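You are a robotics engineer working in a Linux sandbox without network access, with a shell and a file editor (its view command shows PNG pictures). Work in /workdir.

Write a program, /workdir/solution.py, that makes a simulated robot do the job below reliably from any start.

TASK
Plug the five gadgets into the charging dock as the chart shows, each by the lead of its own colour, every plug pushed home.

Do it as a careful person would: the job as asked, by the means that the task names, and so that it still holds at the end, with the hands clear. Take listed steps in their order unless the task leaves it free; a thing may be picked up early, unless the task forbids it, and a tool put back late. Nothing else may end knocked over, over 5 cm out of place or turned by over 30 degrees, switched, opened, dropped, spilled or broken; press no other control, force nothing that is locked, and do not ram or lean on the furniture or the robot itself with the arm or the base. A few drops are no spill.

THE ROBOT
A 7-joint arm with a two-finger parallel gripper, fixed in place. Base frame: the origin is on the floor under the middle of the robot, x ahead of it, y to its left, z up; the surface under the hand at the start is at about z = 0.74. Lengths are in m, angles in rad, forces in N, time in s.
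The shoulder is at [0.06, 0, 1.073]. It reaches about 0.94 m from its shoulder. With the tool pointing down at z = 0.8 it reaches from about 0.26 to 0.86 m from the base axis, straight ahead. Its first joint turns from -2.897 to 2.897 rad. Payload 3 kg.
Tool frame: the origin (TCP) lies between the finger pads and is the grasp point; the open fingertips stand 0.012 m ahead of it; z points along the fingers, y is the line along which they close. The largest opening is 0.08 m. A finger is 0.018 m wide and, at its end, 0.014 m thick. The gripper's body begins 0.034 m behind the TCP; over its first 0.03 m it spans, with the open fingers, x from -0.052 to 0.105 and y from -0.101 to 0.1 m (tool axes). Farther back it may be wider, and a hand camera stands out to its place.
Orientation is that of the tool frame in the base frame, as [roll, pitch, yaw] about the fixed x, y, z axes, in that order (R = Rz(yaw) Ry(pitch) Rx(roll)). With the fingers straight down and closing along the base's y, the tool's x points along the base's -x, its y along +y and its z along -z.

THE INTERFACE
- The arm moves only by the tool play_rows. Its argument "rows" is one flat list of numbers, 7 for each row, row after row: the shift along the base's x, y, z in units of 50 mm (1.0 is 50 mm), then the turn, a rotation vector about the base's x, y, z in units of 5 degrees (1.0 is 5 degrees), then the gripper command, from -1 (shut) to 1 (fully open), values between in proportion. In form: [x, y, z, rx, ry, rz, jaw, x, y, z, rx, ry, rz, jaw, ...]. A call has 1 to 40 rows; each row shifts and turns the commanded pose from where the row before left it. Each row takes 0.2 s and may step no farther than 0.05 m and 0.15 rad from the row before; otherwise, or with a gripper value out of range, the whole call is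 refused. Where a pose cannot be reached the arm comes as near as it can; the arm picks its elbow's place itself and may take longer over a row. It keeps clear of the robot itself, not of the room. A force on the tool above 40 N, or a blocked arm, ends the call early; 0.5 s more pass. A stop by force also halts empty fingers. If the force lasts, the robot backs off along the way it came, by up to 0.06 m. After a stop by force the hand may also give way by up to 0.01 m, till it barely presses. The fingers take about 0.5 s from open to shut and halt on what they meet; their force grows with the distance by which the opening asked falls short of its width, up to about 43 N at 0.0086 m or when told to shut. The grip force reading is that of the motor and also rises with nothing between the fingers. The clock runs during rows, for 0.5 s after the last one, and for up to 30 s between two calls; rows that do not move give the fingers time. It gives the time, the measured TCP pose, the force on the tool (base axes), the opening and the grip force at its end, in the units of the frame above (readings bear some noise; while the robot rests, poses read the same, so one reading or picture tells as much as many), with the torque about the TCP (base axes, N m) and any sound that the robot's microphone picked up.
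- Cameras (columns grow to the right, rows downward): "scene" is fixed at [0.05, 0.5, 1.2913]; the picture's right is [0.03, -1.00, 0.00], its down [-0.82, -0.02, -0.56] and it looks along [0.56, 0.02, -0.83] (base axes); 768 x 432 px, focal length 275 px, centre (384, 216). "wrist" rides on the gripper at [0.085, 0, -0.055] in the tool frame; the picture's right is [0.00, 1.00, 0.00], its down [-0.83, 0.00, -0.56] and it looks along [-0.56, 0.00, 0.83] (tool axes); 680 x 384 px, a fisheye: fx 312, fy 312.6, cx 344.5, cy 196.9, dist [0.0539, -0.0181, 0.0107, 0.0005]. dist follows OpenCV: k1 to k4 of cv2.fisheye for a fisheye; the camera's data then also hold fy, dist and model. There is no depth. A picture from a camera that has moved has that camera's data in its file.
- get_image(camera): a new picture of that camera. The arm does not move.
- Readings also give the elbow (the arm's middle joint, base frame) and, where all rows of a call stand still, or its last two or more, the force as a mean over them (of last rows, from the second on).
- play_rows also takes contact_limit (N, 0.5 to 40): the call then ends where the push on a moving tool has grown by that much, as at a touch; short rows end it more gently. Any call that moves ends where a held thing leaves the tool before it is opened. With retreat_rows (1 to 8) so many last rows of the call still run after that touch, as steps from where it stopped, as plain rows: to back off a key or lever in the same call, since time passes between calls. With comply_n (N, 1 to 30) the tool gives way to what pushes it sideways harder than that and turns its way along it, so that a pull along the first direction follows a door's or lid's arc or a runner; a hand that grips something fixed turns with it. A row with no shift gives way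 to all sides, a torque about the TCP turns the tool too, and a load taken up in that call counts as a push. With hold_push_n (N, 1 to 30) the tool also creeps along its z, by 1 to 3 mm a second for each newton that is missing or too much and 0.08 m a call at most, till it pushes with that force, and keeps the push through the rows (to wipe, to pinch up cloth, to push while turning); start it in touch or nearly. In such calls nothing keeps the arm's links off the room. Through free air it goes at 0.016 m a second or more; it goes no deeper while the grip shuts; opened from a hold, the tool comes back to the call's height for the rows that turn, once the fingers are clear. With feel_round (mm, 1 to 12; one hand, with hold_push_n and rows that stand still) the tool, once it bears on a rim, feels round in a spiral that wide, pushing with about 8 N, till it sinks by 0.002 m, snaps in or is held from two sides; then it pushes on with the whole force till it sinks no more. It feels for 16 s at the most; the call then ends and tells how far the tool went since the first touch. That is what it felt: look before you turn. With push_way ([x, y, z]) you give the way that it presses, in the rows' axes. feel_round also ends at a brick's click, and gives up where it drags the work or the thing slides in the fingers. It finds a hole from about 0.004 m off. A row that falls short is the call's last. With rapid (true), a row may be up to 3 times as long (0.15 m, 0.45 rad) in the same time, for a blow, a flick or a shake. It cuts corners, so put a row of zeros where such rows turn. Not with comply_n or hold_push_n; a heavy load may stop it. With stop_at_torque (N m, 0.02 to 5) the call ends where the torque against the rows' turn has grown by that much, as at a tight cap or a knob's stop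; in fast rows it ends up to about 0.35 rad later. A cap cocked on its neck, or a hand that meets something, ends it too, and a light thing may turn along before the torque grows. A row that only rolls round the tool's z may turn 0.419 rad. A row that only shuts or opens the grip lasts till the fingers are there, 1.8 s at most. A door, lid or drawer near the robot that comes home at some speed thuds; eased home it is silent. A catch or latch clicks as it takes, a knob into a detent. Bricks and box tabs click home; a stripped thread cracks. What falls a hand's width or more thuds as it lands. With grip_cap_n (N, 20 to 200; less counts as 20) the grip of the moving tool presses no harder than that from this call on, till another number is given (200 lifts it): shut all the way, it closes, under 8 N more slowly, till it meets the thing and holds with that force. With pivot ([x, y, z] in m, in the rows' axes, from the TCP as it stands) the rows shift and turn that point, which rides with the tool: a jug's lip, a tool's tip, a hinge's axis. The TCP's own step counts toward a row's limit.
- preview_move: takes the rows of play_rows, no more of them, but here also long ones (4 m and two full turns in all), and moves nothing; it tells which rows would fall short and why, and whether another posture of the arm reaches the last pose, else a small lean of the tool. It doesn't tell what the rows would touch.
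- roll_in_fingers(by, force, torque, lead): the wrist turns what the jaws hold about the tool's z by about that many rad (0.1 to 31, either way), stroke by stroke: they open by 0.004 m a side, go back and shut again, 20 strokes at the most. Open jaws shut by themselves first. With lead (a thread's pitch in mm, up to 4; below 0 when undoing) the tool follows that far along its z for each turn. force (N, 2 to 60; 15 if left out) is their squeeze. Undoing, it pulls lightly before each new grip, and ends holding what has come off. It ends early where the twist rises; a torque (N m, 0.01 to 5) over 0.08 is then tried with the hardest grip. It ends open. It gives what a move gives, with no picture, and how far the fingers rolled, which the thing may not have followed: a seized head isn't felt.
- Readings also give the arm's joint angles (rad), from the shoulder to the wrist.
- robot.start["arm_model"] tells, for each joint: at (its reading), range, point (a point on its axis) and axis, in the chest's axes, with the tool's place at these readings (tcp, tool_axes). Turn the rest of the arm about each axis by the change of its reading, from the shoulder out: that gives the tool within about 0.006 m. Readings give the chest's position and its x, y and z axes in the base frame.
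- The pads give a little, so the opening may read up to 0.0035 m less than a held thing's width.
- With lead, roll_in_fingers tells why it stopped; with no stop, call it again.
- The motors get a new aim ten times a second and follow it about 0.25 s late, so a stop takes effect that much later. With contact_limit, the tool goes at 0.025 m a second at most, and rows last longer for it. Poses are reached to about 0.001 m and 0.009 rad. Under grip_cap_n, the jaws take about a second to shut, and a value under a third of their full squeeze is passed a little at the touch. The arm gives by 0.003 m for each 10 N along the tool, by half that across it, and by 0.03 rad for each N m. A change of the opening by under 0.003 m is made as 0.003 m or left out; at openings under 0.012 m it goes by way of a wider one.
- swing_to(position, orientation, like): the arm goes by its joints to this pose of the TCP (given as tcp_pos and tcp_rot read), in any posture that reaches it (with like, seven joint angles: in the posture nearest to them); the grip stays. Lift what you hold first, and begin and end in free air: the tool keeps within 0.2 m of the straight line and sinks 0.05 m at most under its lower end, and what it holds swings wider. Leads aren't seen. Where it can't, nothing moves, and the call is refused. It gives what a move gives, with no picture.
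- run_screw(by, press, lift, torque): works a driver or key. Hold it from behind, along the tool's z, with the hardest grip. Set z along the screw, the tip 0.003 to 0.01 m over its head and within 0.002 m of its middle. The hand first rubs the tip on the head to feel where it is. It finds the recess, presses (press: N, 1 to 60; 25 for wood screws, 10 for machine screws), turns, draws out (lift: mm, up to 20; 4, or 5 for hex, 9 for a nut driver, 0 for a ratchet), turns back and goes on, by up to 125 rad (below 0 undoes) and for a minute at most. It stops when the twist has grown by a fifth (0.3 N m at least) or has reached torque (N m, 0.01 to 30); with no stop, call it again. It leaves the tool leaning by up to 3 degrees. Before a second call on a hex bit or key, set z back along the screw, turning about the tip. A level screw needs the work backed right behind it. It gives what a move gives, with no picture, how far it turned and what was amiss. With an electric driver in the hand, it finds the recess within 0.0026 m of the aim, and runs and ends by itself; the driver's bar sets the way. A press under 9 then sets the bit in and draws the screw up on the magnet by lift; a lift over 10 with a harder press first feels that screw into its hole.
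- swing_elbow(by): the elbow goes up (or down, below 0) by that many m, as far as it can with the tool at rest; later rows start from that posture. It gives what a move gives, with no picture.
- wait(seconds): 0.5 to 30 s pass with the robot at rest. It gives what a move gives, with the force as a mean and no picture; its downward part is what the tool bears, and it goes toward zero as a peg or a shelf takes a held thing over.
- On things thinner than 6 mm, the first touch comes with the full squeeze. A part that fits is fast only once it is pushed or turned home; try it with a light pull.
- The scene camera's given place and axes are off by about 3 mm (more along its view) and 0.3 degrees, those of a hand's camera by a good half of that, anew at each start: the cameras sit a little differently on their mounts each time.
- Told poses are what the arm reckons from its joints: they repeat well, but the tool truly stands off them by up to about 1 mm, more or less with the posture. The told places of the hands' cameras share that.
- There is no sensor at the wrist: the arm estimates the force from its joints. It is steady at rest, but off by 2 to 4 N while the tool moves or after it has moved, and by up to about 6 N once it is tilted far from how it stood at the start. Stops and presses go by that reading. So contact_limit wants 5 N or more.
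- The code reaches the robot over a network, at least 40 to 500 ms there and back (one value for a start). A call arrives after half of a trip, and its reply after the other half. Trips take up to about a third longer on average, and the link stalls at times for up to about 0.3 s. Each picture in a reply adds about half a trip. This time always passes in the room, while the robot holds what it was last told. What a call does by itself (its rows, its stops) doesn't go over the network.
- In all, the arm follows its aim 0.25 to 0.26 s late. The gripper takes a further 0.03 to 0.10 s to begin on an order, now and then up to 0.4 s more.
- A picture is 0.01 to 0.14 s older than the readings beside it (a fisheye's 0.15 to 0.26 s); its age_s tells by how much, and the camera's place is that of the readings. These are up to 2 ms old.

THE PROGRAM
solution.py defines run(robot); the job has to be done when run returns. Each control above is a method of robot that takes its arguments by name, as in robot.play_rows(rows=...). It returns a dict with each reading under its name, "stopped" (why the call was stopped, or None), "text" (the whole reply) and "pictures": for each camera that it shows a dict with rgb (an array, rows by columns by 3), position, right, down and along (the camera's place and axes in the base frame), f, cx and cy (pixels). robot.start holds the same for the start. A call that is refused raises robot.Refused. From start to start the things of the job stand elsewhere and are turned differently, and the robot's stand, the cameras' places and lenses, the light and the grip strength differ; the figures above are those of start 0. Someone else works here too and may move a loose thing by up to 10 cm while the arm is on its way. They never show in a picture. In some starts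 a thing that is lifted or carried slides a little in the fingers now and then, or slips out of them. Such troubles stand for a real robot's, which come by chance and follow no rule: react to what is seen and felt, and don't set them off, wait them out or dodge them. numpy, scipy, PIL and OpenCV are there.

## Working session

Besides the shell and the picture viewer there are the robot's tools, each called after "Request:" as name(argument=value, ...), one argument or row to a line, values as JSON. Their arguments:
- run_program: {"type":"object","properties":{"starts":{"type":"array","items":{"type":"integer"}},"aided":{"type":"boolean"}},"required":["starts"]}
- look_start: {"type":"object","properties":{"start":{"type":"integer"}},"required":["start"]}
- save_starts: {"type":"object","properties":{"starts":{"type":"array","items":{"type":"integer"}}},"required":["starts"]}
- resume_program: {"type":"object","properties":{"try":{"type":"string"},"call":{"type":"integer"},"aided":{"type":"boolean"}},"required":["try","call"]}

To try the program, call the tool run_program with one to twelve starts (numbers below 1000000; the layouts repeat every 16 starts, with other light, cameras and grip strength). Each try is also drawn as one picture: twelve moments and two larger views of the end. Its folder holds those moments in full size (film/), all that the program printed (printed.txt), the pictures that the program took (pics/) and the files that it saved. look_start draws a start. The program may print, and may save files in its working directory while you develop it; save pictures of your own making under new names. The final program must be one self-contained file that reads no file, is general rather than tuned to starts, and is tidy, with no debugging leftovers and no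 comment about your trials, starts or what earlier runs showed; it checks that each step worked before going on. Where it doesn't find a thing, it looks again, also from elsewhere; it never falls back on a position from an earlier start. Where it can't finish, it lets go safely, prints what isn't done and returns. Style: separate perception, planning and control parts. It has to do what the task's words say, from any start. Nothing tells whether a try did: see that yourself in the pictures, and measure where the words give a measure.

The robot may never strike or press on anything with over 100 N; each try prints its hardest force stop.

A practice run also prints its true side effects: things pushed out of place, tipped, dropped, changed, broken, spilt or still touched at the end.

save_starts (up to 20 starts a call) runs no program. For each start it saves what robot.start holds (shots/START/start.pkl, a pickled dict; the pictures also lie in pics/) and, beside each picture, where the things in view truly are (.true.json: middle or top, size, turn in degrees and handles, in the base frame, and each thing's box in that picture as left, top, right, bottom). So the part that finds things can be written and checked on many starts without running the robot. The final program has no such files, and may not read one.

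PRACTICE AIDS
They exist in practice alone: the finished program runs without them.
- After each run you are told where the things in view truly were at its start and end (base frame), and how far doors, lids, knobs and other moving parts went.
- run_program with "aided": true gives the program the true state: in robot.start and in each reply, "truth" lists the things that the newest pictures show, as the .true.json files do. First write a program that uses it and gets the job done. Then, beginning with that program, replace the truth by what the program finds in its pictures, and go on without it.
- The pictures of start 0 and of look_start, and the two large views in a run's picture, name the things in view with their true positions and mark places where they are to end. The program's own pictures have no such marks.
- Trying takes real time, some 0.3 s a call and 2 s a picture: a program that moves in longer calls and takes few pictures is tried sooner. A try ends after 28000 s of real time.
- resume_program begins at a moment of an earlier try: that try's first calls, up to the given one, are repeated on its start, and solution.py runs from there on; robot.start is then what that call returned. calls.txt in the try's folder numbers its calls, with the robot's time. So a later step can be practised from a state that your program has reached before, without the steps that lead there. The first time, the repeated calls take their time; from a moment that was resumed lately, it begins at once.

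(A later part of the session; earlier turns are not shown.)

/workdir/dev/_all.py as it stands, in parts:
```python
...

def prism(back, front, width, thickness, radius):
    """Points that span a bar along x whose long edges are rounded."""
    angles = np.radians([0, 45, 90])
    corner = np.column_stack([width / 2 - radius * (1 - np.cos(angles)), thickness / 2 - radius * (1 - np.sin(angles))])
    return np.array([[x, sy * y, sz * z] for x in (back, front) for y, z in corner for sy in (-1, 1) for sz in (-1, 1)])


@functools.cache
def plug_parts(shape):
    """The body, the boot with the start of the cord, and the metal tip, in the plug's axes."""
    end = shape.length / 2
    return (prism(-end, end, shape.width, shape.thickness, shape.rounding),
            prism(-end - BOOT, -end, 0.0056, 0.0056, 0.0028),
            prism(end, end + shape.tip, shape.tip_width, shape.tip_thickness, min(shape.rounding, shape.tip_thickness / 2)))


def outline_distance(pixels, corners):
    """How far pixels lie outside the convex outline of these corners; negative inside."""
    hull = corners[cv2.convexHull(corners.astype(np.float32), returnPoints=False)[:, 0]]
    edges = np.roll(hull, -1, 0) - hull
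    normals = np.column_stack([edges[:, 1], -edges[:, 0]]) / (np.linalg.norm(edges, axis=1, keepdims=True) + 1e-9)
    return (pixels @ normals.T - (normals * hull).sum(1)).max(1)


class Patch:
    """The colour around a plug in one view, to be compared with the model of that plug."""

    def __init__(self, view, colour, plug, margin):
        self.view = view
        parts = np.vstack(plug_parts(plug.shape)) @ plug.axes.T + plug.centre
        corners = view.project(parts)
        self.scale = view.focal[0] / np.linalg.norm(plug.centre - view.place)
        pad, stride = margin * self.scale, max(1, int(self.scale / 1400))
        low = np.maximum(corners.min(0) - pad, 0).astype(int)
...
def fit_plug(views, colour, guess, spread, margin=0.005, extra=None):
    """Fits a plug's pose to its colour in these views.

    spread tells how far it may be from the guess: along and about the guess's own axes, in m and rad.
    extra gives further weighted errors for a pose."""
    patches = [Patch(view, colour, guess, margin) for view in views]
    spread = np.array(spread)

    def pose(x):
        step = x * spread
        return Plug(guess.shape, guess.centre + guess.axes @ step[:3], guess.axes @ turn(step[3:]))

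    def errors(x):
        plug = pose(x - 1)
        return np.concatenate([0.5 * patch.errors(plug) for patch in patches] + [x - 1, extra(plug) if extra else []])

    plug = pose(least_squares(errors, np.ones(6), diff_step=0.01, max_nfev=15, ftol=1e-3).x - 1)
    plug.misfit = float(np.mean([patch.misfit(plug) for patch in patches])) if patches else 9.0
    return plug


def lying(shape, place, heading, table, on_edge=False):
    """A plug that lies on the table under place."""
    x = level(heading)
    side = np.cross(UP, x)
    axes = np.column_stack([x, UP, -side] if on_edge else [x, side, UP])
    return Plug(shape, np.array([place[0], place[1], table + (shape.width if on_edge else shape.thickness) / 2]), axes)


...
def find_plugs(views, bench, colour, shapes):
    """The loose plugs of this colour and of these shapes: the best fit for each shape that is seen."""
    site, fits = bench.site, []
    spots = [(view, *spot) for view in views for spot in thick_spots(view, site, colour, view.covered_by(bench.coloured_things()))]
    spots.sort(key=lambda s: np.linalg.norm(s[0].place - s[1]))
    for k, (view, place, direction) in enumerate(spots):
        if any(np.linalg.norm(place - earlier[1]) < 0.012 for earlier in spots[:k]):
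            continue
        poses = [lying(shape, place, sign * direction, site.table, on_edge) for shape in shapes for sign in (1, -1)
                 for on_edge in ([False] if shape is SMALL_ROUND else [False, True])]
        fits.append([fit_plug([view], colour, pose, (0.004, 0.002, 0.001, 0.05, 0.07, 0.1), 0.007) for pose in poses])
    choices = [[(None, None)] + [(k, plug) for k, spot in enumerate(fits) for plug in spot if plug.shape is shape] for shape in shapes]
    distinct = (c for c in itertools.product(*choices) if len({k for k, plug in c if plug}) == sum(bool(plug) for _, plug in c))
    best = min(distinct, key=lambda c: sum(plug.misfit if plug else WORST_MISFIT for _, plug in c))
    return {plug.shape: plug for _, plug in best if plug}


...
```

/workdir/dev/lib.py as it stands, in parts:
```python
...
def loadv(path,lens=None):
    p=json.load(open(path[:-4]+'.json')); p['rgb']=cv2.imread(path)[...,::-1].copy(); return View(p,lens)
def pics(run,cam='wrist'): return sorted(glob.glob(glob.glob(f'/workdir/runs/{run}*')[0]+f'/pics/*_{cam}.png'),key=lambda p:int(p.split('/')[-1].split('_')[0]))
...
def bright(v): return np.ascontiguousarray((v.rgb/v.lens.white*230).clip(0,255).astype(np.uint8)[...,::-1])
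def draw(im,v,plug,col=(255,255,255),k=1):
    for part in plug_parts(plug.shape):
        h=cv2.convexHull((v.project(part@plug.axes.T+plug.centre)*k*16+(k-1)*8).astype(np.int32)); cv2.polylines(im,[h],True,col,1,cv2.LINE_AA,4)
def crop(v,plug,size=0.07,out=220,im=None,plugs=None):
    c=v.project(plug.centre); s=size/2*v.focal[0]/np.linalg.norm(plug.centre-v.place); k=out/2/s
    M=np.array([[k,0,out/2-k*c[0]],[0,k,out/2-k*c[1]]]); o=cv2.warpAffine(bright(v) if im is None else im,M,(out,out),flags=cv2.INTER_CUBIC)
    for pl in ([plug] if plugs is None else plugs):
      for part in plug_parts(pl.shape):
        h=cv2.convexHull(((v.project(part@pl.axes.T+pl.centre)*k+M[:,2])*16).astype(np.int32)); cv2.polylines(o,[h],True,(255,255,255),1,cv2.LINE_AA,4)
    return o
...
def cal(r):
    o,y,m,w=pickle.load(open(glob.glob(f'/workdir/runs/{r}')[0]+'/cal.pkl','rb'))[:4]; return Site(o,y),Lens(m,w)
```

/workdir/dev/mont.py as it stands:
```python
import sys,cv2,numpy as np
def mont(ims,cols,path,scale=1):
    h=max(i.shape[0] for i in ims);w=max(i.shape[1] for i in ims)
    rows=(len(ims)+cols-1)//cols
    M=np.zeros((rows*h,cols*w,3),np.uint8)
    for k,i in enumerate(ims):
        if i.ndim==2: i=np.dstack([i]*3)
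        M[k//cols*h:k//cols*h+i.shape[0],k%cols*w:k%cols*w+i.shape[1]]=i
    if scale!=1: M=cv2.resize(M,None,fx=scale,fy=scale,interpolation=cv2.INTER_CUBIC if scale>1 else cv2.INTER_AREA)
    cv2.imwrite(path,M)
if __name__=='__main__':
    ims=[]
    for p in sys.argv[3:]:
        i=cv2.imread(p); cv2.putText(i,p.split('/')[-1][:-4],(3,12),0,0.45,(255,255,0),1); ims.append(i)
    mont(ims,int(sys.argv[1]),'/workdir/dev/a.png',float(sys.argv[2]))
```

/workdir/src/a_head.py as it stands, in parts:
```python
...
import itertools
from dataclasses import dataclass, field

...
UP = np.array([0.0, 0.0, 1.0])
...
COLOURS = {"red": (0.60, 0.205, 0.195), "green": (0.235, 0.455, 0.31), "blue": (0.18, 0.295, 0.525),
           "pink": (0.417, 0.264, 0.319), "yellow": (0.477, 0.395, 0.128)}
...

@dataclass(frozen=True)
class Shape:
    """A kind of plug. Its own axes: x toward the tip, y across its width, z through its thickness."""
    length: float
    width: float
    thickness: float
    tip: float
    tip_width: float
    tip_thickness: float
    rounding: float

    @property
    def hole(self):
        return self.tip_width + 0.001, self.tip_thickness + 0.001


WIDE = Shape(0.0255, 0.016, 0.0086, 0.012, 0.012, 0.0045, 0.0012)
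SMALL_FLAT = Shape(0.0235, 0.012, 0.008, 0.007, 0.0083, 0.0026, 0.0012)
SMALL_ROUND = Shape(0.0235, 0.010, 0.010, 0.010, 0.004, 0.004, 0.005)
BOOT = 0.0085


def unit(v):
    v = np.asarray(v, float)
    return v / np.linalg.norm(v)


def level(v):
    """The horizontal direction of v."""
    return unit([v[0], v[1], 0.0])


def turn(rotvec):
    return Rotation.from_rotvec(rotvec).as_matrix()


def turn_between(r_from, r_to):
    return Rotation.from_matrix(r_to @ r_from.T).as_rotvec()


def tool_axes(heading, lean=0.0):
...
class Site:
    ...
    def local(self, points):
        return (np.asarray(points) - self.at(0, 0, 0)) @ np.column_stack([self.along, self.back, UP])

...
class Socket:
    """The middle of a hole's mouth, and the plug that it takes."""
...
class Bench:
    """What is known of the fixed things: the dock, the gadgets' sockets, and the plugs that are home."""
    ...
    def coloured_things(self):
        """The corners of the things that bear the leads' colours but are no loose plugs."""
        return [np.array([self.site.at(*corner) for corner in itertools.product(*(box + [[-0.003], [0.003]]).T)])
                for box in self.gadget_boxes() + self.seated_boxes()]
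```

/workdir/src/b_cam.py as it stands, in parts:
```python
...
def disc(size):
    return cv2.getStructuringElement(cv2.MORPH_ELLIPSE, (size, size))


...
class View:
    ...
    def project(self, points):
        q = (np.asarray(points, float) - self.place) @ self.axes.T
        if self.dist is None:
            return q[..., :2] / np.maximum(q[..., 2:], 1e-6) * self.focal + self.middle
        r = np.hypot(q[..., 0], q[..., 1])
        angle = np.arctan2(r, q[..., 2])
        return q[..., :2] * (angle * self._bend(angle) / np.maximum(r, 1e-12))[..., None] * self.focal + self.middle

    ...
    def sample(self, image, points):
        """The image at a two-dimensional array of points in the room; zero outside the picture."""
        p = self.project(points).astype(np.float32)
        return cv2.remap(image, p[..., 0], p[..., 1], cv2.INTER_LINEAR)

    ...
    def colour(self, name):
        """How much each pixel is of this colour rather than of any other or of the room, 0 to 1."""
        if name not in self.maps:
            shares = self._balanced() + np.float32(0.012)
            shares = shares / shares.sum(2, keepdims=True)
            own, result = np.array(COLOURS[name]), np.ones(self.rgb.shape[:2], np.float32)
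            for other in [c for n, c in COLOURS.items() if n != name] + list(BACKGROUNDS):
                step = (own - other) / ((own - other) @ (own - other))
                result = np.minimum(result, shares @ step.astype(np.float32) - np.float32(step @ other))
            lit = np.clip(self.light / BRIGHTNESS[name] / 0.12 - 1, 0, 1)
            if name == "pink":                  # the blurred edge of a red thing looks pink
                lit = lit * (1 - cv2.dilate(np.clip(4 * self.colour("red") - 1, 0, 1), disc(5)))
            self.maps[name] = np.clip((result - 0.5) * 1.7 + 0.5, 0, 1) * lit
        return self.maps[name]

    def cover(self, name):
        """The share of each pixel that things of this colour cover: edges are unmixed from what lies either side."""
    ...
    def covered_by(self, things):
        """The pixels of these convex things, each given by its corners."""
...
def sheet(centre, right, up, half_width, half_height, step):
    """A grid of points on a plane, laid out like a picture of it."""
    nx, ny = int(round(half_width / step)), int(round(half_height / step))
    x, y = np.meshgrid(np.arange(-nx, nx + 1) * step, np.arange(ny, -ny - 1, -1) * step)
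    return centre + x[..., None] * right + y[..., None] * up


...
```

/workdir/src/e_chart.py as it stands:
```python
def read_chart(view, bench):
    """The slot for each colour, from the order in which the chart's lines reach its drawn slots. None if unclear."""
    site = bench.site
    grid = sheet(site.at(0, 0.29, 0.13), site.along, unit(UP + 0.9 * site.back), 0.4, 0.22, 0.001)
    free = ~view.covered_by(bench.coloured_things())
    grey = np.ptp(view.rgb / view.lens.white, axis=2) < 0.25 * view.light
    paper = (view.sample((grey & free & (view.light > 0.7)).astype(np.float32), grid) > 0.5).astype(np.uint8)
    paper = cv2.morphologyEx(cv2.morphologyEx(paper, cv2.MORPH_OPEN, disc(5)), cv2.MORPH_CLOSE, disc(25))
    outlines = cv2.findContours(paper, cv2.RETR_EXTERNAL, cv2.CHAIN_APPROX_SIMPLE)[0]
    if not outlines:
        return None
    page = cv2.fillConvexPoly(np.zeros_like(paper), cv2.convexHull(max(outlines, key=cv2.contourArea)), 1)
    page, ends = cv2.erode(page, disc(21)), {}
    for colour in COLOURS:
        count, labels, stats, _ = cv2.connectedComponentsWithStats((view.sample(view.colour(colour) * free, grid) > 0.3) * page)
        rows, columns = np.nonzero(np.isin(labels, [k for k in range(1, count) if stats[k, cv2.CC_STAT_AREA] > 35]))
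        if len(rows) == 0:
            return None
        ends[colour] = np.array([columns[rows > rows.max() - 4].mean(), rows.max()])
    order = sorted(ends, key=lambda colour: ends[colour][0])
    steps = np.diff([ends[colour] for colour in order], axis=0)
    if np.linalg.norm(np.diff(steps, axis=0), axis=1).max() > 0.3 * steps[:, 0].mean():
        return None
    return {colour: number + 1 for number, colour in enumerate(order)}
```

```bash
cd /workdir; python3 - <<'E'
s=open('src/b_cam.py').read()
s=s.replace("""            if name == "pink":                  # the blurred edge of a red thing looks pink
                lit = lit * (1 - cv2.dilate(np.clip(4 * self.colour("red") - 1, 0, 1), disc(5)))
""","")
open('src/b_cam.py','w').write(s)
s=open('src/e_chart.py').read()
s=s.replace("""        count, labels, stats, _ = cv2.connectedComponentsWithStats((view.sample(view.colour(colour) * free, grid) > 0.3) * page)
""","""        ink = view.colour(colour) * free
        if colour == "pink":                    # the blurred edge of a red line looks pink
            ink = ink * (cv2.dilate(view.colour("red"), disc(5)) < 0.3)
        count, labels, stats, _ = cv2.connectedComponentsWithStats((view.sample(ink, grid) > 0.3) * page)
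""")
open('src/e_chart.py','w').write(s)

s=open('src/a_head.py').read()
i=s.index("@dataclass\nclass Plug:"); j=s.index("@dataclass\nclass Bench")
s=s[:i]+'''@dataclass
class Plug:
    """The middle of a plug's body and its axes: x toward the tip, y across its width or, on edge, its thickness."""
    shape: Shape
    centre: np.ndarray
    axes: np.ndarray
    on_edge: bool = False
    misfit: float = 0.0

    @property
    def axis(self):
        return self.axes[:, 0]

    @property
    def across(self):
        return self.shape.thickness if self.on_edge else self.shape.width

    @property
    def height(self):
        return self.shape.width if self.on_edge else self.shape.thickness

    @property
    def tip(self):
        return self.centre + (self.shape.length / 2 + self.shape.tip) * self.axis

    @property
    def hold(self):
        """The point of its axis by which it is held."""
        return self.centre - HOLD_BEHIND * self.axis

    def parts(self):
        """The corners of the body, the boot and the metal tip."""
        return [(part[:, [0, 2, 1]] if self.on_edge else part) @ self.axes.T + self.centre for part in self.shape.parts]

    def carried(self, position, axes):
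        """From the tool's frame to the room, with the tool at this pose."""
        return replace(self, centre=position + axes @ self.centre, axes=axes @ self.axes)

    def seen_from(self, position, axes):
        """From the room to the frame of the tool at this pose."""
        return replace(self, centre=(self.centre - position) @ axes, axes=axes.T @ self.axes)


'''+s[j:]
s=s.replace("import dataclass, field","import dataclass, field, replace")
s=s.replace('''@dataclass(frozen=True)
class Shape:''','''def prism(back, front, width, thickness, radius):
    """Points that span a bar along x whose long edges are rounded."""
    angles = np.radians([0, 45, 90])
    corner = np.column_stack([width / 2 - radius * (1 - np.cos(angles)), thickness / 2 - radius * (1 - np.sin(angles))])
    return np.array([[x, sy * y, sz * z] for x in (back, front) for y, z in corner for sy in (-1, 1) for sz in (-1, 1)])


@dataclass(frozen=True)
class Shape:''')
s=s.replace('''        return self.tip_width + 0.001, self.tip_thickness + 0.001
''','''        return self.tip_width + 0.001, self.tip_thickness + 0.001

    @functools.cached_property
    def parts(self):
        end = self.length / 2
        return (prism(-end, end, self.width, self.thickness, self.rounding),
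                prism(-end - BOOT, -end, 0.0056, 0.0056, 0.0028),
                prism(end, end + self.tip, self.tip_width, self.tip_thickness, min(self.rounding, self.tip_thickness / 2)))
''')
s=s.replace("BOOT = 0.0085\n","BOOT = 0.0085                                   # the sleeve between a plug's body and its cord\nHOLD_BEHIND = 0.005                             # how far behind its middle a plug is held\n")
s=s.replace('''@dataclass
class Site:''','''def tool_lean(axes):
    return np.degrees(np.arctan2(axes[2, 0], -axes[2, 2]))


@dataclass
class Site:''')
open('src/a_head.py','w').write(s)
E
cat > src/f_plugs.py <<'E'
WORST_MISFIT = 0.3


def outline_distance(pixels, corners):
    """How far pixels lie outside the convex outline of these corners; negative inside."""
    hull = corners[cv2.convexHull(corners.astype(np.float32), returnPoints=False)[:, 0]]
    edges = np.roll(hull, -1, 0) - hull
    normals = np.column_stack([edges[:, 1], -edges[:, 0]]) / (np.linalg.norm(edges, axis=1, keepdims=True) + 1e-9)
    return (pixels @ normals.T - (normals * hull).sum(1)).max(1)


class Patch:
    """The colour around a plug in one view, to be compared with the model of that plug."""

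    def __init__(self, view, colour, plug, margin):
        self.view = view
        corners = view.project(np.vstack(plug.parts()))
        scale = view.focal[0] / np.linalg.norm(plug.centre - view.place)
        pad, stride = margin * scale, max(1, int(scale / 1400))
        low = np.maximum(corners.min(0) - pad, 0).astype(int)
        high = np.maximum(np.minimum(corners.max(0) + pad, view.rgb.shape[1::-1]).astype(int), low)
        pixels = np.mgrid[low[0]:high[0]:stride, low[1]:high[1]:stride].reshape(2, -1).T
        self.pixels = pixels[outline_distance(pixels, corners) < pad]
        at = (self.pixels[:, 1], self.pixels[:, 0])
        self.seen = view.cover(colour)[at]
        body = (view.cover(colour) > 0.4).astype(np.uint8)
        under_a_cord = cv2.morphologyEx(body, cv2.MORPH_CLOSE, disc(int(0.003 * scale) * 2 + 1)) > body
        self.weight = np.where(under_a_cord[at], 0.3, 1.0)

    def model(self, plug):
        body, boot, tip = (np.clip(0.5 - outline_distance(self.pixels, self.view.project(part)) / 2.5, 0, 1)
                           for part in plug.parts())
        tip_in_front = (self.view.place - plug.centre) @ plug.axis > plug.shape.length / 2
        return np.maximum(body, boot) * (1 - tip * tip_in_front)

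    def errors(self, plug):
        return (self.model(plug) - self.seen) * self.weight

    def misfit(self, plug):
        """The wrongly coloured area as a share of the plug's outline."""
        area = (self.model(plug) * self.weight).sum()
        return float((self.errors(plug) ** 2).sum() / area) if area > 20 else 9.0


def fit_plug(views, colour, guess, spread, margin=0.005, extra=None):
    """Fits a plug's pose to its colour in these views.

    spread tells how far it may be from the guess: along its own axes (m) and about them (rad), at the point
    by which it is held. extra gives further weighted errors for a pose."""
    patches = [Patch(view, colour, guess, margin) for view in views]

    def pose(x):
        step = (x - 1) * spread
        axes = guess.axes @ turn(step[3:])
        return replace(guess, centre=guess.hold + guess.axes @ step[:3] + HOLD_BEHIND * axes[:, 0], axes=axes)

    def errors(x):
        plug = pose(x)
        return np.concatenate([0.5 * patch.errors(plug) for patch in patches] + [x - 1, extra(plug) if extra else []])

    plug = pose(least_squares(errors, np.ones(6), diff_step=0.01, max_nfev=15, ftol=1e-3).x)
    return replace(plug, misfit=float(np.mean([patch.misfit(plug) for patch in patches])))


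def lying(shape, place, heading, table, on_edge=False):
    """A plug that lies on the table under place."""
    x = level(heading)
    centre = np.array([place[0], place[1], table + (shape.width if on_edge else shape.thickness) / 2])
    return Plug(shape, centre, np.column_stack([x, np.cross(UP, x), UP]), on_edge)


def ways_to_lie(shape):
    return [False] if shape == SMALL_ROUND else [False, True]


def table_paint(view, bench, colour, step):
    """Where this colour shows, as if it all lay on the table: a grid of points and a mask."""
    site = bench.site
    grid = sheet(site.at(0, -0.07, 0.004), site.along, site.back, 0.48, 0.2, step)
    loose = view.cover(colour) * ~view.covered_by(bench.coloured_things())
    return grid, (view.sample(loose, grid) > 0.4).astype(np.uint8)


def thick_spots(view, bench, colour):
    """Where this colour is thicker than a cord: the middle and the direction of each spot."""
    step = 0.0005
    grid, paint = table_paint(view, bench, colour, step)
    thick = cv2.morphologyEx(cv2.morphologyEx(paint, cv2.MORPH_CLOSE, disc(11)), cv2.MORPH_OPEN, disc(15))
    count, labels, stats, _ = cv2.connectedComponentsWithStats(thick)
    spots = [grid[labels == k] for k in range(1, count) if 70e-6 < stats[k, cv2.CC_STAT_AREA] * step ** 2 < 1500e-6]
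    return [(points.mean(0), np.linalg.eigh(np.cov(points.T))[1][:, 2]) for points in spots]


def find_plugs(views, bench, colour, shapes):
    """The loose plugs of this colour and of these shapes: the best fit for each shape that is seen."""
    spots = [(view, *spot) for view in views for spot in thick_spots(view, bench, colour)]
    spots.sort(key=lambda s: np.linalg.norm(s[0].place - s[1]))
    fits = []
    for k, (view, place, direction) in enumerate(spots):
        if all(np.linalg.norm(place - earlier[1]) > 0.012 for earlier in spots[:k]):
            poses = [lying(shape, place, sign * direction, bench.site.table, on_edge)
                     for shape in shapes for sign in (1, -1) for on_edge in ways_to_lie(shape)]
            fits += [(k, fit_plug([view], colour, pose, (0.004, 0.002, 0.001, 0.05, 0.07, 0.1), 0.007)) for pose in poses]
    choices = [[(-1 - i, None)] + [fit for fit in fits if fit[1].shape == shape] for i, shape in enumerate(shapes)]
    distinct = (choice for choice in itertools.product(*choices) if len({k for k, _ in choice}) == len(shapes))
    best = min(distinct, key=lambda choice: sum(plug.misfit if plug else WORST_MISFIT for _, plug in choice))
    return {plug.shape: plug for _, plug in best if plug}


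def refit_lying(views, bench, colour, plug):
    """A plug's pose from closer views, whether it lies flat or on edge."""
    poses = [lying(plug.shape, plug.centre, plug.axis, bench.site.table, on_edge) for on_edge in ways_to_lie(plug.shape)]
    return min((fit_plug(views, colour, pose, (0.003, 0.003, 0.002, 0.06, 0.1, 0.1)) for pose in poses), key=lambda p: p.misfit)


def clutter(views, bench):
    """Points on the leads that lie about, each from the view that is nearest to it."""
    points = []
    for view, colour in itertools.product(views, COLOURS):
        grid, paint = table_paint(view, bench, colour, 0.001)
        thick = cv2.morphologyEx(paint, cv2.MORPH_OPEN, disc(7))
        found = (grid + 0.005 * thick[..., None] * UP)[::2, ::2][paint[::2, ::2] > 0]
        distances = [np.linalg.norm(found - other.place, axis=1) for other in views]
        points.append(found[np.argmin(distances, 0) == views.index(view)])
    return np.vstack(points)


def pieces(views, bench, colour):
    """Into how many pieces the leads that lie over this one cut its picture."""
    seen = []
    for view in views:
        areas = cv2.connectedComponentsWithStats(table_paint(view, bench, colour, 0.001)[1])[2][1:, cv2.CC_STAT_AREA]
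        seen.append(areas[areas > 60])
    most = max(areas.sum() for areas in seen)
    return min(len(areas) for areas in seen if areas.sum() >= 0.7 * most)


E
cd dev; python3 - <<'E'
s=open('lib.py').read()
s=s.replace("for part in plug_parts(plug.shape):","for part in plug.parts():").replace("part@plug.axes.T+plug.centre","part").replace("for part in plug_parts(pl.shape):","for part in pl.parts():").replace("part@pl.axes.T+pl.centre","part")
open('lib.py','w').write(s)
E
cat > t5.py <<'E'
from lib import *
ims=[]
for r in sorted(os.path.basename(p) for p in glob.glob('../runs/02[12]*')):
    site,lens=cal(r); P=pics(r)
    b=Bench(site,{c:Socket(site.at(d,0.079,h),SMALL_FLAT) for c,d,h in zip(COLOURS,[-.156,-.078,0,.078,.156],[.1126,.0926,.1078,.1057,.1197])})
    vs=[loadv(p,lens) for p in P[6:8]]
    n={c[0]:pieces(vs,b,c) for c in COLOURS}
    print(r,(lambda c:c and ''.join(k[0] for k in c))(read_chart(loadv(P[5],lens),b)),n,len(clutter(vs,b)))
    g=sheet(site.at(0,-0.11,0.004),site.along,site.back,0.42,0.14,0.0011)
    im=np.where((site.local(g)[...,:1]>0),vs[0].sample(bright(vs[0]),g),vs[1].sample(bright(vs[1]),g)).copy()
    cv2.putText(im,r[9:]+str(n),(5,20),0,0.55,(255,255,255),1); ims.append(im)
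mont(ims,2,'a.png')
E
python3 t5.py
```

```text
021_start0 None {'r': 3, 'g': 2, 'b': 2, 'p': 2, 'y': 5} 4163
021_start13 None {'r': 3, 'g': 2, 'b': 2, 'p': 2, 'y': 3} 4847
021_start4 None {'r': 2, 'g': 1, 'b': 1, 'p': 2, 'y': 4} 4508
021_start5 None {'r': 2, 'g': 1, 'b': 1, 'p': 1, 'y': 7} 4645
022_start10 grbyp {'r': 1, 'g': 1, 'b': 1, 'p': 1, 'y': 3} 4498
022_start11 grbyp {'r': 3, 'g': 1, 'b': 1, 'p': 1, 'y': 6} 4311
022_start15 grbyp {'r': 3, 'g': 1, 'b': 1, 'p': 1, 'y': 4} 4695
022_start3 grbyp {'r': 2, 'g': 1, 'b': 1, 'p': 2, 'y': 5} 4502
022_start8 grbyp {'r': 3, 'g': 1, 'b': 2, 'p': 2, 'y': 6} 4338
022_start9 grbyp {'r': 1, 'g': 1, 'b': 1, 'p': 1, 'y': 4} 4898
```

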